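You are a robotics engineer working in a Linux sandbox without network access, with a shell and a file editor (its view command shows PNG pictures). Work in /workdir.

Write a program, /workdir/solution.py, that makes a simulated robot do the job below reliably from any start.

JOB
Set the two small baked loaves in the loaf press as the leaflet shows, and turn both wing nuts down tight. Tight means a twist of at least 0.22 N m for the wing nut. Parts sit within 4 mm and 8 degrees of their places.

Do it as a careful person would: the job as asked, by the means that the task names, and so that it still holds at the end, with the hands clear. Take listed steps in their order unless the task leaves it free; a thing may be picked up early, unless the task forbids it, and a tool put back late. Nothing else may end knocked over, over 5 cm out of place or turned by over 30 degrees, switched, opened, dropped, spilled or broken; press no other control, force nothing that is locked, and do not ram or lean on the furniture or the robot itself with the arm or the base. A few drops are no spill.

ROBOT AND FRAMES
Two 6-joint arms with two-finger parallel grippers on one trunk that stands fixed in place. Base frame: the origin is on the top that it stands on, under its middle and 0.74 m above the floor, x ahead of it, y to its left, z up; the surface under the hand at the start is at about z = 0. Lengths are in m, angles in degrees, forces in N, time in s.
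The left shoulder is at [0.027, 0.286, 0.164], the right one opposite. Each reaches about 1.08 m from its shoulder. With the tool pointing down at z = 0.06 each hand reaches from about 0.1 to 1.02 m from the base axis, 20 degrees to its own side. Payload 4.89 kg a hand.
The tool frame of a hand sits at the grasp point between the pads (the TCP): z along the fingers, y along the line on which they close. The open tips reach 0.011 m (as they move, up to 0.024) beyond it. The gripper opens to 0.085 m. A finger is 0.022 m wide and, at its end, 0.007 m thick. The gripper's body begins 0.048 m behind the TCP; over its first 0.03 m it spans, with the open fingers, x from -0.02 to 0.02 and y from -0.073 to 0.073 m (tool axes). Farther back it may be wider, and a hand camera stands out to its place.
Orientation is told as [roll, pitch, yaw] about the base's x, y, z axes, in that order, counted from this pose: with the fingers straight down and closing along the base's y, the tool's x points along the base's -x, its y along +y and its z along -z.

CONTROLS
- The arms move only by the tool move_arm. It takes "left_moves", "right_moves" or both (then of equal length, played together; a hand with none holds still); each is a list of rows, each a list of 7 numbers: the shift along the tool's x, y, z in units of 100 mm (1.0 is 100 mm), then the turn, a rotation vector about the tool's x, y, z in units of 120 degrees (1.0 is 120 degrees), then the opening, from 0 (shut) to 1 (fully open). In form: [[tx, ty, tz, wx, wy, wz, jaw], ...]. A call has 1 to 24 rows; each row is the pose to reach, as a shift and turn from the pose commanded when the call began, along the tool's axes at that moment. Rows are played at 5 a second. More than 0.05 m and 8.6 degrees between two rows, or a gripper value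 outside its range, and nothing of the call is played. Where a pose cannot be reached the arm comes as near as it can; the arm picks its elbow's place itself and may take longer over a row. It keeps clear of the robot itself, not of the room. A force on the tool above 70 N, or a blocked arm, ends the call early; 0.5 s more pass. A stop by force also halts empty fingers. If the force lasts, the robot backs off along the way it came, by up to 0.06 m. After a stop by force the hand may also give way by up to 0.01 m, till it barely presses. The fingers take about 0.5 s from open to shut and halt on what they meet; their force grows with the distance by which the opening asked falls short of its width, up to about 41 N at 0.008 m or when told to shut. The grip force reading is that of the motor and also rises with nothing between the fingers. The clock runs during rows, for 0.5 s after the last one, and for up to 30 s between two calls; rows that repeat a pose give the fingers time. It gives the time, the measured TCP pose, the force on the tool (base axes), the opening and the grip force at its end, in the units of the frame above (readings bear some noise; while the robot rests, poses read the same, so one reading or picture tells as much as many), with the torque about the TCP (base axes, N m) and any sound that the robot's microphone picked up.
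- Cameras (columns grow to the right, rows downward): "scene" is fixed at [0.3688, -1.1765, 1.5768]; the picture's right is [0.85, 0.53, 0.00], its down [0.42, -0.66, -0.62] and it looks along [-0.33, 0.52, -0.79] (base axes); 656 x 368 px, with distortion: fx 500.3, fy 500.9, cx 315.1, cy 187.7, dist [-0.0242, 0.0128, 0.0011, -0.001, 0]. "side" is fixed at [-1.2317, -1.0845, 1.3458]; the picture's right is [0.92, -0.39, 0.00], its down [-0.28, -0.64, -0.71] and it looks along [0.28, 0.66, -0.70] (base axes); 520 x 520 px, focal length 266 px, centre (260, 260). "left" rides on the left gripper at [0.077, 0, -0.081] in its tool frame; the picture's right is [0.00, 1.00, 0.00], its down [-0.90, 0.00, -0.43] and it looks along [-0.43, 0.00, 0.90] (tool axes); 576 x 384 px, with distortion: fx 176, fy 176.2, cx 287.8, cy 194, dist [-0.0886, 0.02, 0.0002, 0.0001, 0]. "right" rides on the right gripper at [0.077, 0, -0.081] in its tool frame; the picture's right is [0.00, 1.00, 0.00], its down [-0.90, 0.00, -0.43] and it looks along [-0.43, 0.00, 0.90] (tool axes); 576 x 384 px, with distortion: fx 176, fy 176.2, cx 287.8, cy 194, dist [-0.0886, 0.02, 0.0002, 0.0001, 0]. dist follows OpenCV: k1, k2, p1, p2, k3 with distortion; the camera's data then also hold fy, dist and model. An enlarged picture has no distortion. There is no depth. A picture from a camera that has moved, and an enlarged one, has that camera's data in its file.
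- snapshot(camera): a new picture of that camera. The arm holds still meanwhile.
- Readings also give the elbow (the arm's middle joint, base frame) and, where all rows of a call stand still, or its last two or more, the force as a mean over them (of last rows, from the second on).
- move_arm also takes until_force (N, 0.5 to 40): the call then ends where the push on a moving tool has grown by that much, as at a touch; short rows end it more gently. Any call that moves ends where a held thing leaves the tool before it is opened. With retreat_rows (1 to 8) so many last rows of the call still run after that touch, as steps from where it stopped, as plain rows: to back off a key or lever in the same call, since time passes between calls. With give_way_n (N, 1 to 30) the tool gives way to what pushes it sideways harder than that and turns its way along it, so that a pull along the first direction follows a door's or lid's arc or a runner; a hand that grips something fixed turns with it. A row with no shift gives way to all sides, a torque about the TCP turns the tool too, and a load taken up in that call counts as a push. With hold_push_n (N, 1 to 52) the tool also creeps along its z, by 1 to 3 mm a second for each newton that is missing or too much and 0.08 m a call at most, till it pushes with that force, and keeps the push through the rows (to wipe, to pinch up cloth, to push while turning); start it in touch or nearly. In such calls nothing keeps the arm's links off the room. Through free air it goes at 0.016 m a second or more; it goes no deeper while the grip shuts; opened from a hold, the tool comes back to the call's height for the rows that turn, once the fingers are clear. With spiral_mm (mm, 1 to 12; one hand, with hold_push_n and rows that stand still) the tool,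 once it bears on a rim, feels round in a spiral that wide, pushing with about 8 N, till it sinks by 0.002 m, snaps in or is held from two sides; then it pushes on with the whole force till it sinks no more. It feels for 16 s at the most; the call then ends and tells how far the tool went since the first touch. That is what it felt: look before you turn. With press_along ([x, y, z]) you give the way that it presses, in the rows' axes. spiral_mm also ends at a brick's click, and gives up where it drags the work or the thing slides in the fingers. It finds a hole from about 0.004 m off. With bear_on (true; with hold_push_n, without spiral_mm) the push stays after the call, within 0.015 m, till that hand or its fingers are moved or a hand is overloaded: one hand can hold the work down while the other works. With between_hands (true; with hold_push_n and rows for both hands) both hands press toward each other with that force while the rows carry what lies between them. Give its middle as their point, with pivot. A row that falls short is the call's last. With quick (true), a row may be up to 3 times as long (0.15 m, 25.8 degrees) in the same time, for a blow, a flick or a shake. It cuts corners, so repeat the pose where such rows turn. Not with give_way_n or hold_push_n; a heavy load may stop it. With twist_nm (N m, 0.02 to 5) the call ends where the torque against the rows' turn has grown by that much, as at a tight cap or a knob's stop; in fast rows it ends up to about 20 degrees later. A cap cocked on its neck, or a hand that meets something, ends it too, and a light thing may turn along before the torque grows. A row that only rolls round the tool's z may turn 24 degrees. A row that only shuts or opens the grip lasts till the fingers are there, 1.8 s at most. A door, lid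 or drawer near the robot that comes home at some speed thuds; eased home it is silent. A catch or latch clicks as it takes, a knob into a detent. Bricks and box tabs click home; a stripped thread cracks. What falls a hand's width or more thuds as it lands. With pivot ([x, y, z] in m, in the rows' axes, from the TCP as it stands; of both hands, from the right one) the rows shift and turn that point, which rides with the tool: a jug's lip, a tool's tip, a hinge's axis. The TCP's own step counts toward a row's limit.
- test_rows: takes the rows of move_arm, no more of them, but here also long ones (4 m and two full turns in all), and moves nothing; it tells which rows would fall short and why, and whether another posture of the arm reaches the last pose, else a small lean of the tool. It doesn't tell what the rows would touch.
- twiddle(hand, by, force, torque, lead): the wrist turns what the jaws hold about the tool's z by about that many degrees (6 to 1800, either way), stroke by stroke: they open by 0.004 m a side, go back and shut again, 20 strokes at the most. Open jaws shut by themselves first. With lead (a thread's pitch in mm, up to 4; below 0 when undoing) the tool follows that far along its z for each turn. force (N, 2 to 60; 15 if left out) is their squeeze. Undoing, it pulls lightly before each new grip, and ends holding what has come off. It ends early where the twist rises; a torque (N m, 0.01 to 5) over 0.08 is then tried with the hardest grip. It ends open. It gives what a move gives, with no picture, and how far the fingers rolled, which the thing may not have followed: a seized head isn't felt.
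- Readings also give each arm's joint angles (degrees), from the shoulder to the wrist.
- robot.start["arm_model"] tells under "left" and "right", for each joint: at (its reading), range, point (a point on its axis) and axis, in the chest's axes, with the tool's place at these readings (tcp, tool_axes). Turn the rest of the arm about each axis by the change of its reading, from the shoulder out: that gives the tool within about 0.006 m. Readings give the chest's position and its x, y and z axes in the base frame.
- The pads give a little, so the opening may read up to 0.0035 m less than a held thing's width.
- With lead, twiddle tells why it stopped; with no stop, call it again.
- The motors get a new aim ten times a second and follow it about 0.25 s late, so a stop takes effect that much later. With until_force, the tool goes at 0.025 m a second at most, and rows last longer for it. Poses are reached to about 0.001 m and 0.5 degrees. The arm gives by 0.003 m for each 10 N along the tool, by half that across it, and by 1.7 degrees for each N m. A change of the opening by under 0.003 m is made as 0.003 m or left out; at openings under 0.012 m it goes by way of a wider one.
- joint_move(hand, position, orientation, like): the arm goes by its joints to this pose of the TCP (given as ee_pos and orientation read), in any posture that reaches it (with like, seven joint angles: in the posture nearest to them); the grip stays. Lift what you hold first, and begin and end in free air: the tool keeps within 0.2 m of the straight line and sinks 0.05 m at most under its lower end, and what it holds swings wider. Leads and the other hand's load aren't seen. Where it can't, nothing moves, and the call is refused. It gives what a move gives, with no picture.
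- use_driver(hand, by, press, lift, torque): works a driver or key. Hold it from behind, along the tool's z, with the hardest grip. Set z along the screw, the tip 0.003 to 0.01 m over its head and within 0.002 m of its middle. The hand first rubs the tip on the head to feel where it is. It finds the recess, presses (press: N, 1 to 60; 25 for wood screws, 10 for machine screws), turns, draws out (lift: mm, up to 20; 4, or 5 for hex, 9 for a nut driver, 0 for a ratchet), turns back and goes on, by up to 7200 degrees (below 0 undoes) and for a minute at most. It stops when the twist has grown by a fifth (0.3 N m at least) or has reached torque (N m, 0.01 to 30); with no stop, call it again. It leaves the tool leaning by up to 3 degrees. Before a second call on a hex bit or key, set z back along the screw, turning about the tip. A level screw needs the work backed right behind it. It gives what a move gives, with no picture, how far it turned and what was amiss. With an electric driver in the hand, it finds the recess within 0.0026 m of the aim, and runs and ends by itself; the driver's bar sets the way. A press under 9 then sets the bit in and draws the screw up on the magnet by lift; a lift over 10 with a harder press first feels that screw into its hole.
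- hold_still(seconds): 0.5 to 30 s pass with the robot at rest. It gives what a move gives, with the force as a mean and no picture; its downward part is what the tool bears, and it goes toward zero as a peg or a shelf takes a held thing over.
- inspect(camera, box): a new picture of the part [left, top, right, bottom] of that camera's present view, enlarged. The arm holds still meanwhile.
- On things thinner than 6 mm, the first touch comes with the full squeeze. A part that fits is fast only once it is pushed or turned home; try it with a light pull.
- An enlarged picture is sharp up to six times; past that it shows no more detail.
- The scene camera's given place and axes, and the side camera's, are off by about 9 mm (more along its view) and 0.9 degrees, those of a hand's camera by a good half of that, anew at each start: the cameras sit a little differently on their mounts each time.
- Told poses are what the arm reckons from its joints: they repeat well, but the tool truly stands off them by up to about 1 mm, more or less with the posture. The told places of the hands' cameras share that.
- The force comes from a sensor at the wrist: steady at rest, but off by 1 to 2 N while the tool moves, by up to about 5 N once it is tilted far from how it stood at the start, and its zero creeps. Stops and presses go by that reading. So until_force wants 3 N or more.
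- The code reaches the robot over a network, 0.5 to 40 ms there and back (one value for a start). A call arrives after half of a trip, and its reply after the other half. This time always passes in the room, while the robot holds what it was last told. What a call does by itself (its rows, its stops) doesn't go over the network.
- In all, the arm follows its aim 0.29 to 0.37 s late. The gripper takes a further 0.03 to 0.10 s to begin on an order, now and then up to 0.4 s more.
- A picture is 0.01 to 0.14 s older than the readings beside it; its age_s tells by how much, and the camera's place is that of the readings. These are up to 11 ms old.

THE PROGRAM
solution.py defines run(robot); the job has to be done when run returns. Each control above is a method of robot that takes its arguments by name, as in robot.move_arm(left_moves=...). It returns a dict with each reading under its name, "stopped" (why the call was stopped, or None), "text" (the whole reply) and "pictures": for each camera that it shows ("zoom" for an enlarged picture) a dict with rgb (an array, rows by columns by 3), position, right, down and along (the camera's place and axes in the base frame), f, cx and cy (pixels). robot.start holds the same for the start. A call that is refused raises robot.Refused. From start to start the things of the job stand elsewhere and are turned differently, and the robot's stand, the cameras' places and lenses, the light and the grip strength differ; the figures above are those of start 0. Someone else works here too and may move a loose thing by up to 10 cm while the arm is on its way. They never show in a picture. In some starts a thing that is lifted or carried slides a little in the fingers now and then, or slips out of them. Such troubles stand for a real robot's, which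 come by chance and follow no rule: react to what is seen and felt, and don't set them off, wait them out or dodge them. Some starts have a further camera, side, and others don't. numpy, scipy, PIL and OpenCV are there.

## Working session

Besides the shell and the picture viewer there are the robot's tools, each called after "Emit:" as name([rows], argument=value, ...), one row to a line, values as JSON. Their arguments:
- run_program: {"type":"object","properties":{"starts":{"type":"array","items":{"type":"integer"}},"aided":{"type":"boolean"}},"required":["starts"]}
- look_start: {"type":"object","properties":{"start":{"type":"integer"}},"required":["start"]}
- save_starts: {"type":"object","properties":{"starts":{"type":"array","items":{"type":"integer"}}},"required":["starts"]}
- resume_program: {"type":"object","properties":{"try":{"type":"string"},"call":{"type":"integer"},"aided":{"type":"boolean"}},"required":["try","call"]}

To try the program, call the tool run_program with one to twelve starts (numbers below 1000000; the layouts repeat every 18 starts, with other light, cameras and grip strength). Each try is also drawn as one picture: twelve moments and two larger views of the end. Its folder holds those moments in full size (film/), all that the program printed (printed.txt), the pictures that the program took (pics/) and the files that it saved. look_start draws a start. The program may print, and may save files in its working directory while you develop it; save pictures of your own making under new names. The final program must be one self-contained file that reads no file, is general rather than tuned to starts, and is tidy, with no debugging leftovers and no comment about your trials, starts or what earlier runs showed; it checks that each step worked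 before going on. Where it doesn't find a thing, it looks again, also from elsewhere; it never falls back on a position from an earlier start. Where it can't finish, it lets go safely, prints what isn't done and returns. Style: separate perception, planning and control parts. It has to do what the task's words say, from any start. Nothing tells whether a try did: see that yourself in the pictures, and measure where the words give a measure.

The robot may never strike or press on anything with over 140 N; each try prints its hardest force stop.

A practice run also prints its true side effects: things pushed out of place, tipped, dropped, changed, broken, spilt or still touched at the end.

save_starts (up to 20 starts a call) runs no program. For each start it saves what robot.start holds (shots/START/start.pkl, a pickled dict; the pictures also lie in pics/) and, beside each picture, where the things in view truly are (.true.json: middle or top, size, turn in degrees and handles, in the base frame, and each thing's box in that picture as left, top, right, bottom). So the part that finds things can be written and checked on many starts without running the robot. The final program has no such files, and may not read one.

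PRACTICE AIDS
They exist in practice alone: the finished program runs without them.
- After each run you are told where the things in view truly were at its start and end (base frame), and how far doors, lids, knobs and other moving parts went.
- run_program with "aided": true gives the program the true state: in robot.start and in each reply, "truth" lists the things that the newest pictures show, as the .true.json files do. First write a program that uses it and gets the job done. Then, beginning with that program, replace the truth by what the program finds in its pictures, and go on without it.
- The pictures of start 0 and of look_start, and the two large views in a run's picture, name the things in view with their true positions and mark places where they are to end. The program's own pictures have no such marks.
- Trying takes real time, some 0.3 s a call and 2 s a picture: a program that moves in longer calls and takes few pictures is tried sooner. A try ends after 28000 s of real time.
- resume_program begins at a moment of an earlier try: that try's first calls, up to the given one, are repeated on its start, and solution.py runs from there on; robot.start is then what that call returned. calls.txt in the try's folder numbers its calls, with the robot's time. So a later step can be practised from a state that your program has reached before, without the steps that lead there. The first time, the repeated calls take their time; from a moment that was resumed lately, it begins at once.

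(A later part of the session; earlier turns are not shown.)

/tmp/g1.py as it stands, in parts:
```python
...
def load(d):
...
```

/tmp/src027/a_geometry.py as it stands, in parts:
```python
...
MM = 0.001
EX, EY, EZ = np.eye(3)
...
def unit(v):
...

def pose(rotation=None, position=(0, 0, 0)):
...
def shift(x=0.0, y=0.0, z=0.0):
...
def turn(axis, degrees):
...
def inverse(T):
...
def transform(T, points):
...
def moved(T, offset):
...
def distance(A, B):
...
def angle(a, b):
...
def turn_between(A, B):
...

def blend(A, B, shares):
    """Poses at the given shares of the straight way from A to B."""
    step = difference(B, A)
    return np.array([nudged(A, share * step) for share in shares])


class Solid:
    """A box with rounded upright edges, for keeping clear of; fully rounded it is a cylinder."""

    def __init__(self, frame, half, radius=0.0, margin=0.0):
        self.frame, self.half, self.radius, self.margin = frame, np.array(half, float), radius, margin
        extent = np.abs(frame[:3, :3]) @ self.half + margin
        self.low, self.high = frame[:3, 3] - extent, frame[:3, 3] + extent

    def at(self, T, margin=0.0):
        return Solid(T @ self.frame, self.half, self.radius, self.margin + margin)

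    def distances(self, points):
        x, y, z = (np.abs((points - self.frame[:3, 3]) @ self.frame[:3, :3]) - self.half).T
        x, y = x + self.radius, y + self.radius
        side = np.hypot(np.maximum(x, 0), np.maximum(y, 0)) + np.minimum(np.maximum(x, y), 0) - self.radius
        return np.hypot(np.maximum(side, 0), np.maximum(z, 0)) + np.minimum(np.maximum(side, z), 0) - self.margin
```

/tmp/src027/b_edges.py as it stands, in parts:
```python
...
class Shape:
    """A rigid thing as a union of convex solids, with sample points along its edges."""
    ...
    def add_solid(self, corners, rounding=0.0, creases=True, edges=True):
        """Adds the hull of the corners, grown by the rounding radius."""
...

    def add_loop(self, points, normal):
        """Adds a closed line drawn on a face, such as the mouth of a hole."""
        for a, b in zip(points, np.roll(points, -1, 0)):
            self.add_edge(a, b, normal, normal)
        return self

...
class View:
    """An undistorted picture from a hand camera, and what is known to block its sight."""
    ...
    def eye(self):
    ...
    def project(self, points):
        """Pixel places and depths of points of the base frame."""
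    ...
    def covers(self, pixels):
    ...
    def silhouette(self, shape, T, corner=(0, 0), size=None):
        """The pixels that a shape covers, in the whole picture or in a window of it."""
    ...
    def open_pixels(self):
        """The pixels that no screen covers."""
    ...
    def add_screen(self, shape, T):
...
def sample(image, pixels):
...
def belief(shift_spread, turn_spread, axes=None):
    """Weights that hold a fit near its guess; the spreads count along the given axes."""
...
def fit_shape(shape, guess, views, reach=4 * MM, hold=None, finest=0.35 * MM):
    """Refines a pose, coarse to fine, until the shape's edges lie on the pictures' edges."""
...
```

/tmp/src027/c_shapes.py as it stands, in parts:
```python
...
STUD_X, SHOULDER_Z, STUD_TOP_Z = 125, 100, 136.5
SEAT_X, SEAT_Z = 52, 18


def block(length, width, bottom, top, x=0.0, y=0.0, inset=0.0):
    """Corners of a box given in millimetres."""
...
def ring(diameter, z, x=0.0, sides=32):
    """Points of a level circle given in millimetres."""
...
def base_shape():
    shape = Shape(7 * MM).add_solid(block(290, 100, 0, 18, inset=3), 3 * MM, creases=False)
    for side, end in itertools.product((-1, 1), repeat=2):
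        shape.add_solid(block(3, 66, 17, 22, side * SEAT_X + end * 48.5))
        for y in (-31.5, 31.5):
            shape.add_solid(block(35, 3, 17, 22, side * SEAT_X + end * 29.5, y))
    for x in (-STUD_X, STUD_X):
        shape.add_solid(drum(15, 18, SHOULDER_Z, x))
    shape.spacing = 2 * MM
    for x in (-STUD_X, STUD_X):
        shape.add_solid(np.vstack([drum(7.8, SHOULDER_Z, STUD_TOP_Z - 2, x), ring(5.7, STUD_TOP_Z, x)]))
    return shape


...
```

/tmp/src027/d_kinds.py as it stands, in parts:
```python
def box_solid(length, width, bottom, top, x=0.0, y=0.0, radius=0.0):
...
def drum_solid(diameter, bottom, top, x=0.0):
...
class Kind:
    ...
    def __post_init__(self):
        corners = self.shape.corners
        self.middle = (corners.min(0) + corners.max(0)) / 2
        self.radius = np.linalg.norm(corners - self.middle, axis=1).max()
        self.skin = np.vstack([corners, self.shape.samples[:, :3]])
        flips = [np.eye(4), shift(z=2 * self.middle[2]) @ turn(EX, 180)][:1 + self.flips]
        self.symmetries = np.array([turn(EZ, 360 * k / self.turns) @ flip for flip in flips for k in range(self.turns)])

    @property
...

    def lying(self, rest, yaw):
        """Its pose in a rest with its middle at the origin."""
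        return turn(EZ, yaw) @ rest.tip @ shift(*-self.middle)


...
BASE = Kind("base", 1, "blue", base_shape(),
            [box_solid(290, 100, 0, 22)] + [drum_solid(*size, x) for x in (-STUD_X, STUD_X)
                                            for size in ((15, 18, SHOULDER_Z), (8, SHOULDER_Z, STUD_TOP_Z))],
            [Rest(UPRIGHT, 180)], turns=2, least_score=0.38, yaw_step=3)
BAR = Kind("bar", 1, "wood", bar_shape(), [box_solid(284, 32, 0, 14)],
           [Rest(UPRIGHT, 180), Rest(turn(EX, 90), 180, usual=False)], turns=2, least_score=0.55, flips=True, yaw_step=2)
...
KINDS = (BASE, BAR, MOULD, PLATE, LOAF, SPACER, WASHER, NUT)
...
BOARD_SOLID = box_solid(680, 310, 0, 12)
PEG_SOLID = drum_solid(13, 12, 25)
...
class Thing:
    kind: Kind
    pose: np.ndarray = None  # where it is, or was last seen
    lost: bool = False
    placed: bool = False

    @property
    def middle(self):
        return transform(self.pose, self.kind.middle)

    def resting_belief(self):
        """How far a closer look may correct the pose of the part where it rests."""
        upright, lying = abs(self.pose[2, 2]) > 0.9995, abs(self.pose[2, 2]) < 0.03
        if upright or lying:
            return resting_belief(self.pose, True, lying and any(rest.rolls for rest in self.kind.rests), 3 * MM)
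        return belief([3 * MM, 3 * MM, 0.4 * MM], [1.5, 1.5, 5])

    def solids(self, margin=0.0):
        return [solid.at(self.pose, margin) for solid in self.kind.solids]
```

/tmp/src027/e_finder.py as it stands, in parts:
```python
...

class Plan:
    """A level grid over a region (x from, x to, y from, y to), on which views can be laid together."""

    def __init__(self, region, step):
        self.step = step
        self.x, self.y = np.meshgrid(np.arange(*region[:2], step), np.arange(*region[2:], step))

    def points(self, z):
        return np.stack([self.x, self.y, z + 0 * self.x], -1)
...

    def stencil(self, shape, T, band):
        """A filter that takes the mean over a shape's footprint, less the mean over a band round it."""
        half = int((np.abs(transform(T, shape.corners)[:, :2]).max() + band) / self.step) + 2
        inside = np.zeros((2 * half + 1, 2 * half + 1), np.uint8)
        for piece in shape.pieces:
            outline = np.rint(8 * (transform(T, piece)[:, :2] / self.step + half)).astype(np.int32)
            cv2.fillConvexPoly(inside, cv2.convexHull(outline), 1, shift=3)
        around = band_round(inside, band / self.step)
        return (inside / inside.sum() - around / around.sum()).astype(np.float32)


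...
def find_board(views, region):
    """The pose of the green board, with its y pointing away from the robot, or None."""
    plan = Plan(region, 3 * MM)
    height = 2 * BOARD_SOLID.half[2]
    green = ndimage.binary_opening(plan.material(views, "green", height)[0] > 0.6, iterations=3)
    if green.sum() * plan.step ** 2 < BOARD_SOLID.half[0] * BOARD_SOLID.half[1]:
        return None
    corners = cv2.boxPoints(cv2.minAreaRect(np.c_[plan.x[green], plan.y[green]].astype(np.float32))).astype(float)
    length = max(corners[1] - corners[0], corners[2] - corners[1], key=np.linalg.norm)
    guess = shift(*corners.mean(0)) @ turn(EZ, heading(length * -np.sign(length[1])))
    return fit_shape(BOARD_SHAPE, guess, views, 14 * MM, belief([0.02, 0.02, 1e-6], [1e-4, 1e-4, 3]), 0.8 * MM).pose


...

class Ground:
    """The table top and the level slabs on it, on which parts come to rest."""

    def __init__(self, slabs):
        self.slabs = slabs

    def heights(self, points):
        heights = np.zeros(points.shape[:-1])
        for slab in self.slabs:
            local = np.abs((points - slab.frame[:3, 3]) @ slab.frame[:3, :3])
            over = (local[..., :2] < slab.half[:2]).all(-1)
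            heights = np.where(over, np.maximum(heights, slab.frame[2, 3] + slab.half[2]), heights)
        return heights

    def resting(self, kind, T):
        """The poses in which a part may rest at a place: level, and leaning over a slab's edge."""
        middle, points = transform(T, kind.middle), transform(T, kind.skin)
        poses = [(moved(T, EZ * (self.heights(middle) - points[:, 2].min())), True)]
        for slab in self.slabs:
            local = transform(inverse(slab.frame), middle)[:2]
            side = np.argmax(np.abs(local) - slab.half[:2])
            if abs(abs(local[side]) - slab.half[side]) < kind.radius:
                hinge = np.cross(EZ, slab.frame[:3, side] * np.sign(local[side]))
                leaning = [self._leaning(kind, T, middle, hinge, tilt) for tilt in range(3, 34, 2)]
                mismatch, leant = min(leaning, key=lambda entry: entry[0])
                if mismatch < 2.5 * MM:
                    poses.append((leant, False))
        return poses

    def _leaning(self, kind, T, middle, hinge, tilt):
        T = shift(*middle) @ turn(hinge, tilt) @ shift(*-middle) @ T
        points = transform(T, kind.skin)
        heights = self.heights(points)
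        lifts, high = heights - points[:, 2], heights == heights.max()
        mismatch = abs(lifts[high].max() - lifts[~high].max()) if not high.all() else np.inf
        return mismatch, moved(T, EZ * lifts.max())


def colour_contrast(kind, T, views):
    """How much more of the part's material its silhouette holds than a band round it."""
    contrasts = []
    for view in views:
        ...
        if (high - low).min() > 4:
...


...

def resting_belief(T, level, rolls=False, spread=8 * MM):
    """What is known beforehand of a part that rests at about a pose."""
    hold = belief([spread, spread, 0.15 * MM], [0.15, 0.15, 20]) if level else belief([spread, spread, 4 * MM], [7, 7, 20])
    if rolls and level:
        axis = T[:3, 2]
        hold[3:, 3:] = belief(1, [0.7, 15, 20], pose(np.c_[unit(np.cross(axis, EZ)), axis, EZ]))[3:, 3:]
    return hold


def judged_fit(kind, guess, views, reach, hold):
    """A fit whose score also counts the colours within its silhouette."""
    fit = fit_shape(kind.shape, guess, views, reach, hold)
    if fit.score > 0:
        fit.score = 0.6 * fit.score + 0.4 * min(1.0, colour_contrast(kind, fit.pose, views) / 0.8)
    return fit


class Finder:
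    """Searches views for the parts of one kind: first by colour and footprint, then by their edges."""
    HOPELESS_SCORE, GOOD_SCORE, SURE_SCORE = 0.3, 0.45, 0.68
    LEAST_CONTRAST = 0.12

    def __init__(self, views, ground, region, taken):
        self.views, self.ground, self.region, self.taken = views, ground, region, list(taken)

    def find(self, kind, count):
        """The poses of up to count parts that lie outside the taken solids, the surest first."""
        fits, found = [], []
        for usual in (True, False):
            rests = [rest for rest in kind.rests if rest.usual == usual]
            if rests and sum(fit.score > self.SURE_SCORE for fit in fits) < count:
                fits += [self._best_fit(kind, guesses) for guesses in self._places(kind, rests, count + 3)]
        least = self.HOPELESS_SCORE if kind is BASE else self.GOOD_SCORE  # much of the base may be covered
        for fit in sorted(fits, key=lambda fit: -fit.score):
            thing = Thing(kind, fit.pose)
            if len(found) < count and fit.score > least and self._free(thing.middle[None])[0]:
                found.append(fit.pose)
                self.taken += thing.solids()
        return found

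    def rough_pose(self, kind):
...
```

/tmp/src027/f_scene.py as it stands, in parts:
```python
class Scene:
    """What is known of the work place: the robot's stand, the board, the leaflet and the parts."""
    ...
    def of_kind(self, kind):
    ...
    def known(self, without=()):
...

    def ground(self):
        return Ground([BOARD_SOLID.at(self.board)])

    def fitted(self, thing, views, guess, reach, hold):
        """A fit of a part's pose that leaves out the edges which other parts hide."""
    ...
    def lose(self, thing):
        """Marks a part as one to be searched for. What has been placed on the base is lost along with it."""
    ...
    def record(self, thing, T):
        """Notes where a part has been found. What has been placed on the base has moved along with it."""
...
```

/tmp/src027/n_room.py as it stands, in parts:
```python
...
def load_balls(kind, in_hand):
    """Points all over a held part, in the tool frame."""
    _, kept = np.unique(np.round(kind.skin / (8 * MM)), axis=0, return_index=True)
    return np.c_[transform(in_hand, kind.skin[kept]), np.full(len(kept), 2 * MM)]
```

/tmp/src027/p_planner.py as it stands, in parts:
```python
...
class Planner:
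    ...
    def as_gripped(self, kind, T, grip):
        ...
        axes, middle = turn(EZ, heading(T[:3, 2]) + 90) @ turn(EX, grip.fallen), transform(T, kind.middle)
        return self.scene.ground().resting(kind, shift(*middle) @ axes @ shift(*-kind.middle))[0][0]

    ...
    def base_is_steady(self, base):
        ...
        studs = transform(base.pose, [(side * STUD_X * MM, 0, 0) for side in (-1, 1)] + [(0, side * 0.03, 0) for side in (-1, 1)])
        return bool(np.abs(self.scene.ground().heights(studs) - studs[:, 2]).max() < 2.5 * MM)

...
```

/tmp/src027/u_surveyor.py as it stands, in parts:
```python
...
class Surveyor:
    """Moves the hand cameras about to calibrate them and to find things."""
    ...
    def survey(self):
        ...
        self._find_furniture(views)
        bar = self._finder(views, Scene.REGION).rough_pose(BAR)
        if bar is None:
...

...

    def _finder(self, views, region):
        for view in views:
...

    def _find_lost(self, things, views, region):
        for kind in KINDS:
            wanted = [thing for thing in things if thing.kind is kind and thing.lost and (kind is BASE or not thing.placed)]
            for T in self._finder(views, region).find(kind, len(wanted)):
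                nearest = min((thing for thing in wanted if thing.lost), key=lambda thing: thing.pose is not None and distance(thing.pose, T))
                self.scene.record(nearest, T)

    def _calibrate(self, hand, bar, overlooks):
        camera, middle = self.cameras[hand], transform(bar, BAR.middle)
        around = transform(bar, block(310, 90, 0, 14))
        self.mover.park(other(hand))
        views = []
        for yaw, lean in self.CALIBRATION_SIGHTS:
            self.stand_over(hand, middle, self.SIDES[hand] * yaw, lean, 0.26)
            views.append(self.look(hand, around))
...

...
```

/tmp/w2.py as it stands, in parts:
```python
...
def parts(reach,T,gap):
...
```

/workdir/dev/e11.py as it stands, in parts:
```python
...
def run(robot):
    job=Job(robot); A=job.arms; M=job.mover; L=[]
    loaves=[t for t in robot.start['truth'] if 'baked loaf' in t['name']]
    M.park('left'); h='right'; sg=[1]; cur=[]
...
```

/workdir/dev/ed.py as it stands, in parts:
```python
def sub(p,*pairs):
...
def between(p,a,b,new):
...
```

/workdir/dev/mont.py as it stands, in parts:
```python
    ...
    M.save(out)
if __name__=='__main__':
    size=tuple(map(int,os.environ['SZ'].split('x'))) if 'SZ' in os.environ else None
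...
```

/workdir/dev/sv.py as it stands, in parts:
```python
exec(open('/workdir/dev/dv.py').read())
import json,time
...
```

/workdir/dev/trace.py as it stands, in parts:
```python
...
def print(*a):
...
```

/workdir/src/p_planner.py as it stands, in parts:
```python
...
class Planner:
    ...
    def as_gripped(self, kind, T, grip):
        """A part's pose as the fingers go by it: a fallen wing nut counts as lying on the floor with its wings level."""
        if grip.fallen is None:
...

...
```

```bash
cd /workdir && cat > dev/fe.py <<'EOF'
"""fe.py [files or patterns]: replays the recorded finder calls and compares with the truth"""
exec(open('/workdir/dev/dv.py').read())
import pickle,time,os
NAMES={'base':'base','bar':'bar','mould':'mould','plate':'plate','loaf':'baked loaf','spacer':'spacer','washer':'washer','wing nut':'nut'}
KN={k.name:k for k in KINDS}
def records(path):
    f=open(path,'rb')
    while True:
        try: yield pickle.load(f)
        except Exception: return
def mkviews(r):
    out=[]
    for d in r['views']:
        rgb=cv2.imdecode(np.frombuffer(d['png'],np.uint8),1); h,w=rgb.shape[:2]
        v=View(rgb,d['f'],d['centre'],d['tool'],inverse(d['tool'])@d['camera'],np.unpackbits(d['filled'])[:h*w].reshape(h,w).astype(bool)); v.green=d['green']
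        for sd,T in d['screens']:
            sh=Shape(1); sh.__dict__.update(sd); v.add_screen(sh,T)
        out.append(v)
    return out
def mkscene(r):
    sc=Scene([np.array([0.06,0.42,0]),np.array([0.06,-0.42,0])]); sc.board,sc.leaflet=r['board'],r['leaflet']
    sc.pegs=[Solid(F,PEG_SOLID.half,PEG_SOLID.radius) for F in r['pegs']]
    for t,(k,T,lost,placed,wanted) in zip(sc.things,r['things']): t.pose,t.lost,t.placed=T,lost,placed
    return sc,[t for t,e in zip(sc.things,r['things']) if e[4]]
def truth_of(r):
    tr={}
    for L in r['truths']:
        for t in L or ():
            for k,n in NAMES.items():
                if n in t['name'] and 'leaflet' not in t['name'] and not (k=='base' and 'base' not in t['name']):
                    tr[t['name']]=(k,np.array(t['centre']),t['yaw'],t['tilt'])
    return tr
def report(sc,tr,things):
    bad=[]
    for t in things:
        c=[v for v in tr.values() if v[0]==t.kind.name]
        if t.lost: 
            free=[v for v in c if not any(np.linalg.norm(o.middle-v[1])<0.008 for o in sc.known() if o.kind is t.kind)]
            bad.append(f"LOST {t.kind.name} true "+' '.join(f"{(v[1]*1e3).round()} t{v[3]}" for v in free)); continue
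        if not c: continue
        v=min(c,key=lambda v:np.linalg.norm(t.middle-v[1])); e=(t.middle-v[1])*1e3
        tilt=angle(t.pose[:3,2],EZ); tt=v[3]
        if t.kind.flips: tilt,tt=min(tilt,180-tilt),min(tt,180-tt)
        if np.linalg.norm(e)>3.5 or abs(tilt-tt)>6: bad.append(f"OFF {t.kind.name} at {(t.middle*1e3).round()} e{e.round(1)} tilt {tilt:.0f}/{tt:.0f}")
    for a,b in itertools.combinations(sc.known(),2):
        if a.kind is b.kind and np.linalg.norm(a.middle-b.middle)<0.01: bad.append('TWIN '+a.kind.name)
    return bad
if __name__=='__main__' and 'fe.py' in sys.argv[0]:
    for pat in sys.argv[1:]:
        pat,_,only=pat.partition(':')
        for path in sorted(glob.glob(f'/workdir/data/*{pat}*.pkl')):
            for i,r in enumerate(records(path)):
                if only and not (only==r['who'] or only=='later' and r['who']!='survey' or str(i) in only.split(',')): continue
                sc,want=mkscene(r); views=mkviews(r); t0=time.time(); su=Surveyor(None,None,sc)
                names=','.join(t.kind.name for t in want) if len(want)<3 else 'all'
                if os.environ.get('LIST'): print(os.path.basename(path),i,r['who'],names,len(views),[k for k,T,lost,p,w in r['things'] if lost] if len(want)<3 else ''); continue
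                su._find_lost(want,views,r['region'])
                print(os.path.basename(path)[:-4],i,r['who'],names,f'{time.time()-t0:.0f}s',report(sc,truth_of(r),list(dict.fromkeys(want))),flush=True)
EOF
LIST=1 python3 dev/fe.py :later | awk '{printf "%s:%s:%s:%s  ", substr($1,1,11),$2,$3,$4} END{print ""}'; cat /tmp/d1.py | head -30
```

```text
017_start54:1:search:mould  017_start54:2:search:mould  017_start55:1:search:mould  017_start55:2:search:bar  017_start56:1:search:plate  017_start56:2:refresh:all  017_start56:3:search:wing  017_start56:4:search:wing  017_start60:1:search:mould  017_start60:2:refresh:all  017_start62:1:search:base  017_start62:2:refresh:all  017_start62:3:search:loaf  017_start62:4:search:loaf  017_start63:1:search:plate  017_start64:1:search:mould  017_start64:2:search:mould  017_start64:3:search:wing  017_start65:1:search:loaf  017_start65:2:search:wing  017_start66:1:search:base  017_start66:2:search:mould  017_start66:3:search:mould  017_start66:4:search:loaf  017_start66:5:search:loaf  027_start62:1:search:mould  027_start63:1:search:mould  027_start63:2:search:mould  027_start63:3:refresh:all  027_start63:4:search:mould  027_start66:1:search:base  027_start69:1:search:mould  027_start69:2:search:mould  027_start69:3:refresh:all  027_start69:4:search:mould  027_start69:5:search:mould  027_start69:6:refresh:all  027_start69:7:search:mould  
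import sys,re; sys.path.insert(0,'/workdir/dev')
from logs import *
import numpy as np
np.set_printoptions(precision=0,suppress=True,linewidth=200)
for run in sys.argv[1:]:
    L=load(f'/workdir/runs/{run}/log.pkl'); N=open(f'/workdir/runs/{run}/notes.txt').read().split('\n')
    for i,l in enumerate(N):
        if 'not between the fingers' in l and 'loaf' not in l:
            n=int(re.search(r'#(\d+)',l)[1]); p=[x for x in N[:i] if 'PICK' in x][-1]; h='left' if ' left ' in p else 'right'
            print(run,p[:110])
            for e in L[n-5:n]:
                r=e['reply']
                if 't' in r: print('   ',e['n'],e['name'],len(e['kw'].get(h+'_moves',[])),round(r['t'],1),np.array(r[h+'_ee_pos'])*1e3,round(r[h+'_finger_gap']*1e3,1),(r['stopped'] or '')[:40],r.get('sound') or '', re.findall(r'[^\n]*(?:thud|sound)[^\n]*',r['text']))
            for x in N[i+1:i+8]:
                if 'found' in x or 'finds_seated' in x or 'PICK' in x: print('     ',x[:120])
```

```bash
cd /workdir && (timeout 570 python3 dev/fe.py 017:search > /tmp/fe_a.txt 2>&1 &  timeout 570 python3 dev/fe.py 027_start6:search 027_start59 027_start70 027_start71 > /tmp/fe_b.txt 2>&1; wait); cat /tmp/fe_a.txt /tmp/fe_b.txt | cut -c1-220
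```

```text
017_start54 1 search mould 1s ['TWIN mould']
017_start54 2 search mould 1s ['TWIN mould']
017_start55 1 search mould 1s []
017_start55 2 search bar 2s []
017_start56 1 search plate 1s ['OFF plate at [ 406. -143.   26.] e[ 162.5 -186.   -62.8] tilt 0/0']
017_start56 3 search wing nut 4s []
017_start56 4 search wing nut 1s ['OFF wing nut at [ 361. -156.   22.] e[ 116.5 -375.5 -125.7] tilt 0/0']
017_start60 1 search mould 1s ['OFF mould at [441. 299.  39.] e[101.2 -33.   -0.1] tilt 0/0']
017_start62 1 search base 4s []
017_start62 3 search loaf 1s ['OFF loaf at [ 251. -370.   29.] e[ 0.8 -1.9 -3.4] tilt 6/0']
017_start62 4 search loaf 2s ['OFF loaf at [ 250. -369.   35.] e[ 0.2 -0.8  2.9] tilt 90/0']
017_start63 1 search plate 1s ['OFF plate at [ 537. -249.    1.] e[ -3.2  -0.4 -21.6] tilt 169/11']
017_start64 1 search mould 1s ['TWIN mould']
017_start64 2 search mould 1s ['OFF mould at [506. 373.  39.] e[209.6 275.8 -17.9] tilt 0/0']
017_start64 3 search wing nut 4s []
017_start65 1 search loaf 1s []
017_start65 2 search wing nut 4s []
017_start66 1 search base 8s []
017_start66 2 search mould 1s ['TWIN mould']
017_start66 3 search mould 2s ['OFF mould at [479. 364.  39.] e[229.  337.3 -18.4] tilt 0/0']
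017_start66 4 search loaf 1s []
017_start66 5 search loaf 1s ['OFF loaf at [ 294. -242.   35.] e[-0.5 -1.2  2.9] tilt 90/0']
027_start62 1 search mould 1s []
027_start63 1 search mould 1s ['TWIN mould']
027_start63 2 search mould 1s ['TWIN mould']
027_start63 4 search mould 1s []
027_start66 1 search base 6s []
027_start69 1 search mould 1s ['TWIN mould']
027_start69 2 search mould 2s ['TWIN mould']
027_start69 4 search mould 1s ['TWIN mould']
027_start69 5 search mould 1s ['TWIN mould']
027_start69 7 search mould 1s ['TWIN mould']
027_start59 0 survey all 34s ['OFF mould at [478. 377.  34.] e[171.4 -32.1  -5. ] tilt 165/0', 'OFF plate at [415. -63.  26.] e[-55.2 146.5   1.2] tilt 0/13', 'OFF loaf at [ 315. -206.   31.] e[118.  -46.6  -1.2] tilt 0/
027_start70 0 survey all 34s ['OFF mould at [488. 347.  38.] e[127.2 -11.9  -0.6] tilt 0/0', 'OFF plate at [ 473. -110.   26.] e[-71.8 185.5   5.3] tilt 0/18', 'OFF loaf at [ 381. -195.   31.] e[157.5  38.7  -1.2] tilt 0
027_start71 0 survey all 28s ['OFF mould at [486. 364.  39.] e[126.4  85.3  -0.1] tilt 0/0', 'OFF plate at [ 465. -103.   26.] e[ 38.3 196.7  -0.7] tilt 0/0', 'OFF loaf at [ 379. -206.   31.] e[80.4 78.9 -1.1] tilt 0/0',
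```

```bash
cd /workdir && cat dev/rec.py && python3 - <<'EOF'
import sys; sys.argv=['x']
exec(open('/workdir/dev/fe.py').read())
r=list(records('/workdir/data/017_start64.pkl'))[2]
print(len(r['truths']),[len(t or ()) for t in r['truths']])
for t in r['truths'][-1]: print({k:v for k,v in t.items() if k not in('handles','box')})
EOF
```

```text
class Recorder:
    """dev only: logs every call and reply to log.pkl (pictures as PNG bytes)"""
    def __init__(s,robot):
        s._r=robot; s.start=robot.start; s.Refused=robot.Refused; s.f=open('log.pkl','wb'); s.tag=None; s.n=0; s.truth=[]; s.last={}; s.truths=[]
        s._put('start',{},robot.start)
    def _put(s,name,kw,r):
        import pickle,cv2
        q={k:v for k,v in r.items() if k!='pictures'}
        if r.get('pictures'): s.truth=r.get('truth') or []; s.truths.append(s.truth)
        s.text=r.get('text','')
        if 't' in r: s.last=q
        q['pictures']={c:{**{k:v for k,v in p.items() if k!='rgb'},'png':cv2.imencode('.png',p['rgb'])[1].tobytes()} for c,p in r.get('pictures',{}).items()}
        pickle.dump(dict(name=name,kw=kw,reply=q,tag=s.tag,n=s.n),s.f); s.f.flush(); s.n+=1
    def __getattr__(s,name):
        def call(**kw):
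            r=getattr(s._r,name)(**kw); s._put(name,kw,r); return r
        return call
8 [16, 16, 16, 16, 16, 16, 16, 16]
{'name': 'press base', 'centre': [0.295, 0.045, 0.08], 'size': [0.29, 0.1, 0.137], 'yaw': -90.0, 'tilt': 0, 'foot_top_z': [0.012, 0.149]}
{'name': 'press bar', 'centre': [0.397, 0.045, 0.019], 'size': [0.284, 0.032, 0.014], 'yaw': -90.0, 'tilt': 0, 'foot_top_z': [0.012, 0.026]}
{'name': 'press mould', 'centre': [0.505, 0.373, 0.039], 'size': [0.092, 0.058, 0.054], 'yaw': 114.0, 'tilt': 0, 'foot_top_z': [0.012, 0.066]}
{'name': 'small baked loaf', 'centre': [0.373, -0.257, 0.032], 'size': [0.082, 0.048, 0.04], 'yaw': 84.0, 'tilt': 0, 'foot_top_z': [0.012, 0.052]}
{'name': 'pressing plate', 'centre': [0.473, -0.11, 0.027], 'size': [0.083, 0.049, 0.029], 'yaw': -90.0, 'tilt': 0, 'foot_top_z': [0.012, 0.041]}
{'name': 'wooden spacer', 'centre': [0.212, 0.367, 0.027], 'size': [0.032, 0.032, 0.03], 'yaw': 84.0, 'tilt': 0, 'foot_top_z': [0.012, 0.042]}
{'name': 'black washer', 'centre': [0.47, 0.185, 0.022], 'size': [0.024, 0.024, 0.004], 'yaw': -90.0, 'tilt': 0, 'foot_top_z': [0.02, 0.024]}
{'name': 'press mould', 'centre': [0.296, 0.097, 0.057], 'size': [0.092, 0.058, 0.054], 'yaw': 90.0, 'tilt': 0, 'foot_top_z': [0.03, 0.084]}
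{'name': 'small baked loaf', 'centre': [0.214, -0.165, 0.032], 'size': [0.082, 0.048, 0.04], 'yaw': -63.0, 'tilt': 0, 'foot_top_z': [0.012, 0.052]}
{'name': 'pressing plate', 'centre': [0.498, -0.246, 0.027], 'size': [0.083, 0.049, 0.029], 'yaw': -128.0, 'tilt': 0, 'foot_top_z': [0.012, 0.041]}
{'name': 'wooden spacer', 'centre': [0.233, 0.308, 0.027], 'size': [0.032, 0.032, 0.03], 'yaw': 159.0, 'tilt': 0, 'foot_top_z': [0.012, 0.042]}
{'name': 'black washer', 'centre': [0.47, 0.13, 0.022], 'size': [0.024, 0.024, 0.004], 'yaw': -90.0, 'tilt': 0, 'foot_top_z': [0.02, 0.024]}
{'name': 'wing nut', 'centre': [0.456, 0.048, 0.02], 'size': [0.042, 0.017, 0.021], 'yaw': 163.0, 'tilt': 90, 'foot_top_z': [0.006, 0.034]}
{'name': 'wing nut', 'centre': [0.452, -0.011, 0.02], 'size': [0.042, 0.017, 0.021], 'yaw': -168.0, 'tilt': 90, 'foot_top_z': [0.006, 0.034]}
{'name': 'red napkin', 'centre': [0.356, 0.535, 0.021], 'corners': [[0.276, 0.472, 0.007], [0.341, 0.435, 0.003], [0.406, 0.63, 0.016], [0.35, 0.626, 0.014]], 'top_z': 0.06, 'own_corners': [[0.315, 0.555, 0.001], [0.341, 0.435, 0.003], [0.331, 0.595, 0.03], [0.366, 0.623, 0.001]], 'lies_open': 0.2}
{'name': 'green board', 'centre': [0.365, 0.045, 0.013], 'size': [0.68, 0.31, 0.025], 'yaw': -90.0, 'tilt': 0, 'foot_top_z': [0.0, 0.025]}
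```

```bash
cd /workdir && cp -r src /tmp/src_0430 && python3 - <<'EOF'
exec(open('dev/ed.py').read())
sub('dev/fe.py',("tr[t['name']]=(k,","tr[t['name'],tuple(np.round(t['centre'],2))]=(k,"))
sub('src/a_geometry.py',("""        return np.hypot(np.maximum(side, 0), np.maximum(z, 0)) + np.minimum(np.maximum(side, z), 0) - self.margin
""","""        return np.hypot(np.maximum(side, 0), np.maximum(z, 0)) + np.minimum(np.maximum(side, z), 0)

    def tops(self, points):
        \"\"\"The heights at which upright lines through the points leave it, or zero where they miss it.\"\"\"
        up = self.frame[2, :3] + 1e-9
        middle, reach = (self.frame[:3, 3] - points) @ self.frame[:3, :3] / up, np.abs(self.half / up)
        enter, leave = (middle - reach).max(1), (middle + reach).min(1)
        return np.where(self.distances(points + np.outer(enter + leave, EZ / 2)) < 0, points[:, 2] + leave, 0.0)
"""),
("""    def __init__(self, frame, half, radius=0.0, margin=0.0):
        self.frame, self.half, self.radius, self.margin = frame, np.array(half, float), radius, margin
        extent = np.abs(frame[:3, :3]) @ self.half + margin
""","""    def __init__(self, frame, half, radius=0.0):
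        self.frame, self.half, self.radius = frame, np.array(half, float), radius
        extent = np.abs(frame[:3, :3]) @ self.half
"""),
("""    def at(self, T, margin=0.0):
        return Solid(T @ self.frame, self.half, self.radius, self.margin + margin)
""","""    def at(self, T):
        return Solid(T @ self.frame, self.half, self.radius)
"""),
("""def blend(A, B, shares):""","""def sparse(points, spacing):
    \"\"\"The first of the points in each cell of a grid.\"\"\"
    return points[np.unique(np.round(points / spacing), axis=0, return_index=True)[1]]


def blend(A, B, shares):"""))
sub('src/n_room.py',("""    _, kept = np.unique(np.round(kind.skin / (8 * MM)), axis=0, return_index=True)
    return np.c_[transform(in_hand, kind.skin[kept]), np.full(len(kept), 2 * MM)]
""","""    points = sparse(kind.skin, 8 * MM)
    return np.c_[transform(in_hand, points), np.full(len(points), 2 * MM)]
"""))
sub('src/b_edges.py',("""    def add_loop(self, points, normal):""","""    def face_points(self, parts=8):
        \"\"\"Points spread over the faces of the solids.\"\"\"
        weights = np.array([(i, j, parts - i - j) for i in range(parts + 1) for j in range(parts + 1 - i)]) / parts
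        return np.vstack([weights @ piece[face] for piece in self.pieces for face in ConvexHull(piece).simplices])

    def add_loop(self, points, normal):"""))
sub('src/c_shapes.py',("""SEAT_X, SEAT_Z = 52, 18
""","""SEAT_X, SEAT_Z = 52, 18
RIDGES = [ridge for side, end in itertools.product((-1, 1), repeat=2) for ridge in (  # length, width, bottom, top, x and y
    (3, 66, 17, 22, side * SEAT_X + end * 48.5, 0), *((35, 3, 17, 22, side * SEAT_X + end * 29.5, y) for y in (-31.5, 31.5)))]
"""),("""    for side, end in itertools.product((-1, 1), repeat=2):
        shape.add_solid(block(3, 66, 17, 22, side * SEAT_X + end * 48.5))
        for y in (-31.5, 31.5):
            shape.add_solid(block(35, 3, 17, 22, side * SEAT_X + end * 29.5, y))
""","""    for ridge in RIDGES:
        shape.add_solid(block(*ridge))
"""))
sub('src/d_kinds.py',("""        self.skin = np.vstack([corners, self.shape.samples[:, :3]])
""","""        self.skin = np.vstack([corners, self.shape.samples[:, :3]])
        self.surface = sparse(np.vstack([self.skin, self.shape.face_points()]), np.clip(self.radius / 14, 2 * MM, 7 * MM))
        self.centre = np.average([solid.frame[:3, 3] for solid in self.solids], 0, [solid.half.prod() for solid in self.solids])  # of its mass
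"""),
("""            [box_solid(290, 100, 0, 22)] + [drum_solid(*size, x) for x in (-STUD_X, STUD_X)
                                            for size in ((15, 18, SHOULDER_Z), (8, SHOULDER_Z, STUD_TOP_Z))],
""","""            [box_solid(290, 100, 0, SEAT_Z)] + [box_solid(*ridge) for ridge in RIDGES]
            + [drum_solid(*size, x) for x in (-STUD_X, STUD_X) for size in ((15, SEAT_Z, SHOULDER_Z), (8, SHOULDER_Z, STUD_TOP_Z))],
"""),
("""    def solids(self, margin=0.0):
        return [solid.at(self.pose, margin) for solid in self.kind.solids]""","""    def solids(self):
        return [solid.at(self.pose) for solid in self.kind.solids]"""),
("""    placed: bool = False

""","""    placed: bool = False
    refuted: tuple = ()      # poses in which a close look has not shown it

"""))
EOF
grep -n "margin" src/*.py | grep -v MARGIN; cat dev/ed.py
```

```text
src/b_edges.py:78:    def hides(self, eye, points, margin=-0.2 * MM, own=None):
src/b_edges.py:82:            outside = planes[:, :3] @ eye + planes[:, 3] - margin
def sub(p,*pairs):
    p=p if p.startswith('/') else '/workdir/'+p
    s=open(p).read()
    for a,b in pairs:
        assert a in s,(p,a)
        s=s.replace(a,b)
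    open(p,'w').write(s)
def between(p,a,b,new):
    p=p if p.startswith('/') else '/workdir/'+p
    s=open(p).read(); i=s.index(a); j=s.index(b,i+1) if b else len(s); open(p,'w').write(s[:i]+new+s[j:])
```

```bash
cd /workdir && python3 - <<'EOF'
exec(open('dev/ed.py').read())
p='src/e_finder.py'
between(p,"class Plan:","    def stencil(",'''def square(point, reach):
    """The region (x from, x to, y from, y to) round a point."""
    return point[0] - reach, point[0] + reach, point[1] - reach, point[1] + reach


class Plan:
    """A level grid over a region, on which views can be laid together."""

    def __init__(self, region, step):
        self.step = step
        self.x, self.y = np.meshgrid(np.arange(*region[:2], step), np.arange(*region[2:], step))

    def points(self, z):
        return np.stack([self.x, self.y, z + 0 * self.x], -1)

    def cells(self, points):
        """The rows and the columns of points."""
        return tuple(np.rint((points[..., k] - grid[0, 0]) / self.step).astype(int) for k, grid in ((1, self.y), (0, self.x)))

    def material(self, views, name, z, besides=()):
        """The mean likelihood of a material at a height, leaving out the pixels of some known parts."""
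        total, count = np.zeros(self.x.shape, np.float32), np.zeros(self.x.shape, np.float32)
        for view in views:
            pixels = view.project(self.points(z))[0]
            known = sum((view.silhouette(thing.kind.shape, thing.pose) for thing in besides), np.zeros_like(view.filled, np.uint8))
            shown = sample((view.open_pixels() & (cv2.dilate(known, np.ones((5, 5))) == 0)).astype(np.uint8), pixels) > 0
            total += shown * sample(view.material(name), pixels)
            count += shown
        return total / np.maximum(count, 1)

''')
sub(p,('plan.material(views, "green", height)[0] > 0.6','plan.material(views, "green", height) > 0.6'))
between(p,"class Ground:","def colour_contrast(",'''class Ground:
    """The table top and solids on it, on which parts come to rest."""
    TIPPINGS = [np.array([np.eye(3)] + [turn(axis, step)[:3, :3] for axis in ring(2000, 0, sides=24)]) for step in (8, 8, 8, 8, 4, 2, 1)]

    def __init__(self, solids):
        self.solids = solids

    def heights(self, points):
        """The height of the topmost surface at the place of each point."""
        heights = np.zeros(points.shape[:-1])
        for solid in self.solids:
            near = ((points[..., :2] > solid.low[:2]) & (points[..., :2] < solid.high[:2])).all(-1)
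            if near.any():
                heights[near] = np.maximum(heights[near], solid.tops(points[near]))
        return heights

    def gap(self, kind, T):
        """How far a part stays from all that could carry it; below zero where it is sunk into something."""
        points = transform(T, kind.surface)
        near = [solid for solid in self.solids if (solid.low < points.max(0) + 0.02).all() and (solid.high > points.min(0) - 0.02).all()]
        return min([points[:, 2].min()] + [solid.distances(points).min() for solid in near])

    def level(self, kind, T):
        """The pose of a part that is set down, without tipping, on what is under its middle."""
        return moved(T, EZ * (self.heights(transform(T, [kind.middle]))[0] - transform(T, kind.skin)[:, 2].min()))

    def resting(self, kind, T):
        """The poses in which a part may come to rest at a place: level, and tipped over whatever is uneven there."""
        poses, centre = [self.level(kind, T)], transform(T, kind.centre)
        plan = Plan(square(centre, 1.5 * kind.radius + 0.02), max(1.5 * MM, kind.radius / 60))
        relief, points = ndimage.maximum_filter(self.heights(plan.points(0)), 2), transform(T, kind.surface)
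        if np.ptp(relief[plan.cells(points + 5 * MM * unit(points - centre))]) < MM:
            return poses
        for pivot in centre + np.vstack([0 * EZ, ring(min(kind.radius / 3 / MM, 16), 0, sides=6)]):
            R = np.eye(3)
            for tippings in self.TIPPINGS:
                tipped = pivot * [1, 1, 0] + (points - pivot) @ (tippings @ R).swapaxes(1, 2)
                lifts = (relief[plan.cells(tipped)] - tipped[..., 2]).max(1)
                R = tippings[(lifts + 1e-6 * np.sign(np.arange(len(lifts)))).argmin()] @ R
            settled = pose(R, (*pivot[:2], lifts.min())) @ shift(*-pivot) @ T
            if all(turn_between(settled, known) > 5 or distance(settled, known) > 4 * MM for known in poses):
                poses.append(settled)
        return poses


''')
between(p,"def resting_belief(",None,'''def resting_belief(T, level, rolls=False, spread=8 * MM):
    """What is known beforehand of a part that rests at about a pose."""
    hold = belief([spread, spread, 0.15 * MM], [0.15, 0.15, 20]) if level else belief([spread, spread, 4 * MM], [7, 7, 20])
    if rolls and level:
        axis = T[:3, 2]
        hold[3:, 3:] = belief(1, [0.7, 15, 20], pose(np.c_[unit(np.cross(axis, EZ)), axis, EZ]))[3:, 3:]
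    return hold


def with_colour(kind, fit, views):
    """A fit whose score also counts the colours within its silhouette."""
    colour = min(1.0, colour_contrast(kind, fit.pose, views) / 0.8) if fit.score > 0 else 0.0
    return replace(fit, score=0.6 * fit.score + 0.4 * colour)


class Finder:
    """Searches views of a region for the parts of one kind: first by colour and footprint, then by their edges."""
    HOPELESS_SCORE, GOOD_SCORE, SURE_SCORE = 0.3, 0.45, 0.68
    LEAST_CONTRAST = 0.12

    def __init__(self, kind, views, region, scene):
        self.kind, self.views, self.region, self.scene = kind, views, region, scene
        self.floor, self.heap = scene.floor(), scene.heap()
        self.least_score = self.HOPELESS_SCORE if kind is BASE else self.GOOD_SCORE  # much of the base may be covered

    def find(self, count):
        """The poses of up to count parts besides the known ones, the surest first."""
        alike = [thing for thing in self.scene.known() if thing.kind.material == self.kind.material]
        usual, unusual = ([rest for rest in self.kind.rests if rest.usual == usual] for usual in (True, False))
        piled = [rest for rest in self.kind.rests if not rest.raised]
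        fits = []
        for rests, ground, besides in ((usual, self.floor, alike), (unusual, self.floor, alike), (piled, self.heap, ())):
            if rests and len(self._apart(fits, self.SURE_SCORE)) < count:
                fits += [self._best_fit(guesses, ground) for guesses in self._places(rests, ground, besides, count + 3)]
        return self._apart(fits, self.least_score)[:count]

    def rough_pose(self):
        """Where the colours alone put an upright part, or None."""
        places = self._places(self.kind.rests[:1], self.floor, (), 1)
        return self.floor.level(self.kind, places[0][0][1]) if places else None

    def misses(self, thing):
        """Whether the views show the place of a known part, and the part is not there."""
        (x, y, _), views = thing.middle, self._showing(thing.middle)
        if not (views and self.region[0] < x < self.region[1] and self.region[2] < y < self.region[3]):
            return False
        fit = self.scene.fitted(thing, views, thing.pose, 4 * MM, thing.resting_belief())
        return fit.seen > 0.3 and with_colour(self.kind, fit, views).score < self.least_score

    def _showing(self, point):
        return [view for view in self.views if view.covers(view.project(point)[0])]

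    def _apart(self, fits, least_score):
        """The poses of the good fits, the best first, without those that lie in the place of a known or a better one."""
        middles, poses = [thing.middle for thing in self.scene.known() if thing.kind is self.kind], []
        for fit in sorted(fits, key=lambda fit: -fit.score):
            middle = transform(fit.pose, self.kind.middle)
            if fit.score > least_score and all(np.linalg.norm(middle - taken) > 0.6 * self.kind.radius for taken in middles):
                middles.append(middle)
                poses.append(fit.pose)
        return poses

    def _places(self, rests, ground, besides, most):
        """For each of the likeliest places, the (rest, pose) guesses that suit the colours there."""
        kind = self.kind
        plan = Plan(self.region, 3 * MM if kind.radius > 0.04 else 1.5 * MM)
        relief, guesses, responses = ground.heights(plan.points(0)), [], []
        for rest in rests:
            height = np.ptp(transform(rest.tip, kind.shape.pieces[0])[:, 2])
            likely = plan.material(self.views, kind.material, relief + rest.raised + 0.7 * height, besides)
            for yaw in np.arange(0, max(rest.period, 1), kind.yaw_step):
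                guesses.append((rest, kind.lying(rest, yaw)))
                responses.append(cv2.filter2D(likely, -1, plan.stencil(kind.shape, guesses[-1][1], 8 * MM)))
        responses = np.array(responses) * (Ground(self.scene.fixtures).heights(plan.points(0)) == 0)
        places = []
        while len(places) < most and responses.max() > self.LEAST_CONTRAST:
            peak = np.unravel_index(responses.max(0).argmax(), relief.shape)
            gaps = np.hypot(plan.x - plan.x[peak], plan.y - plan.y[peak])
            near = gaps < 8 * MM
            local, x, y = responses[:, near], plan.x[near], plan.y[near]
            order = np.argsort(-local.max(1))
            if kind.radius > 0.04:
                order = [k for rest in rests for k in [k for k in order if guesses[k][0] is rest][:3]]
            places.append([(guesses[k][0], shift(x[local[k].argmax()], y[local[k].argmax()]) @ guesses[k][1]) for k in order])
            responses[:, gaps < min(1.2 * kind.radius, 0.05)] = 0
        return places

    def _best_fit(self, guesses, ground):
        """The best fit from the guesses at one place; a doubtful one is tried again from all round it."""
        views = self._showing(guesses[0][1][:3, 3]) or self.views
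        for view in views:
            view.blockers = []
        tried = sorted(((self._rested_fit(rest, guess, ground, views), rest, guess) for rest, guess in guesses),
                       key=lambda entry: entry[0].score)
        best = tried[-1][0]
        for _, rest, guess in {id(entry[1]): entry for entry in tried}.values():
            for way in ring(16, 0, sides=6):
                if self.HOPELESS_SCORE < best.score < self.SURE_SCORE:
                    best = max(best, self._rested_fit(rest, moved(guess, way), ground, views), key=lambda fit: fit.score)
        return best

    def _rested_fit(self, rest, guess, ground, views):
        fits = []
        for T in ground.resting(self.kind, guess):
            hold = resting_belief(T, turn_between(T, guess) < 0.5, rest.rolls)
            fit = with_colour(self.kind, fit_shape(self.kind.shape, moved(T, EZ * rest.raised), views, 6 * MM, hold), views)
            fits.append(replace(fit, score=fit.score - self._doubt(rest, fit.pose)))
        return max(fits, key=lambda fit: fit.score)

    def _doubt(self, rest, T):
        """What speaks against a pose: that it is rare, that nothing carries it, or that a close look has refuted it."""
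        unsupported = 0.0 if rest.raised else np.clip(abs(self.heap.gap(self.kind, T)) / MM - 2.5, 0, 10)
        refutations = sum(self.kind.is_alike(T, refuted) for thing in self.scene.of_kind(self.kind) for refuted in thing.refuted)
        return 0.04 * (not rest.usual) + 0.03 * unsupported + 0.08 * refutations
''')
sub('src/d_kinds.py',('''    def lying(self, rest, yaw):''','''    def is_alike(self, A, B):
        """Whether it looks about the same in two poses."""
        return any(distance(A, T) < 4 * MM and turn_between(A, T) < 10 for T in B @ self.symmetries)

    def lying(self, rest, yaw):'''))
sub('src/f_scene.py',('''    def ground(self):
        return Ground([BOARD_SOLID.at(self.board)])
''','''    def floor(self):
        """The table and the bare board."""
        return Ground([BOARD_SOLID.at(self.board)])

    def heap(self, without=()):
        """The table with the board and all the parts."""
        return Ground([BOARD_SOLID.at(self.board)] + self.pegs + [solid for thing in self.known(without) for solid in thing.solids()])
'''))
sub('src/p_planner.py',("self.scene.ground().resting(kind, shift(*middle) @ axes @ shift(*-kind.middle))[0][0]","self.scene.heap(self.scene.of_kind(kind)).level(kind, shift(*middle) @ axes @ shift(*-kind.middle))"),
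 ("self.scene.ground().heights(studs)","self.scene.floor().heights(studs)"))
p='src/u_surveyor.py'
sub(p,("self._finder(views, Scene.REGION).rough_pose(BAR)","Finder(BAR, views, Scene.REGION, self.scene).rough_pose()"))
between(p,"    def _finder(self, views, region):","    def _calibrate(",'''    def _find_lost(self, things, views, region):
        """Checks the loose parts that the views show, and finds the given lost ones and those that have gone from their places."""
        scene, held = self.scene, self.mover.load and self.mover.load.thing
        loose = [thing for thing in scene.things if thing is not held and (thing is scene.base or not thing.placed)]
        gone = [thing for thing in loose if not thing.lost and Finder(thing.kind, views, region, scene).misses(thing)]
        for thing in gone:
            scene.lose(thing)
        for kind in KINDS:
            wanted = [thing for thing in loose if thing.kind is kind and thing.lost and thing in [*things, *gone]]
            for T in Finder(kind, views, region, scene).find(len(wanted)):
                nearest = min((thing for thing in wanted if thing.lost), key=lambda thing: thing.pose is not None and distance(thing.pose, T))
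                scene.record(nearest, T)

''')
sub('dev/fe.py',("su=Surveyor(None,None,sc)","su=Surveyor(type('M',(),dict(load=None)),None,sc); was=[t.lost for t in sc.things]; P=[t.pose for t in sc.things]"),
("list(dict.fromkeys(want))),","list(dict.fromkeys(want))),['GONE '+t.kind.name+'?'*t.lost for t,w,p in zip(sc.things,was,P) if not w and (t.lost or t.pose is not p) and not t.placed] or '',"))
EOF
(timeout 570 python3 dev/fe.py 017:search > /tmp/fe_a.txt 2>&1 &  timeout 570 python3 dev/fe.py 027_start6:search 027_start59 027_start70 027_start71 > /tmp/fe_b.txt 2>&1; wait); cat /tmp/fe_a.txt /tmp/fe_b.txt | cut -c1-220
```

```text
017_start54 1 search mould 17s [] 
017_start54 2 search mould 18s [] 
017_start55 1 search mould 1s [] 
017_start55 2 search bar 2s [] 
017_start56 1 search plate 1s [] 
017_start56 3 search wing nut 11s [] 
017_start56 4 search wing nut 4s [] 
017_start60 1 search mould 1s [] 
017_start62 1 search base 5s [] 
017_start62 3 search loaf 6s [] 
017_start62 4 search loaf 6s ['OFF loaf at [ 250. -369.   35.] e[ 0.2 -0.8  2.9] tilt 90/0'] 
017_start63 1 search plate 10s [] 
017_start64 1 search mould 2s [] 
017_start64 2 search mould 2s [] 
017_start64 3 search wing nut 4s [] 
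017_start65 1 search loaf 1s [] 
017_start65 2 search wing nut 17s [] 
017_start66 1 search base 6s [] 
017_start66 2 search mould 1s [] 
017_start66 3 search mould 12s ['OFF mould at [478. 362.  39.] e[ 2.6  2.5 -0.2] tilt 180/0'] 
017_start66 4 search loaf 1s [] 
017_start66 5 search loaf 7s ['OFF loaf at [ 294. -242.   35.] e[-0.5 -1.2  2.9] tilt 90/0'] 
027_start62 1 search mould 1s [] 
027_start63 1 search mould 15s [] ['GONE washer']
027_start63 2 search mould 12s ['OFF mould at [478. 220.  45.] e[ 2.  -1.9 -1.7] tilt 14/76'] ['GONE washer?']
027_start63 4 search mould 10s [] ['GONE mould']
027_start66 1 search base 5s [] 
027_start69 1 search mould 14s [] 
027_start69 2 search mould 14s ['OFF mould at [402. 402.  35.] e[-0.5  2.  -0.7] tilt 29/16'] 
027_start69 4 search mould 14s [] 
027_start69 5 search mould 14s [] 
027_start69 7 search mould 13s [] 
027_start59 0 survey all 96s ['OFF wing nut at [538. 298.  11.] e[126.6 185.8 -12.5] tilt 0/0'] 
027_start70 0 survey all 79s [] 
027_start71 0 survey all 60s [] 
```

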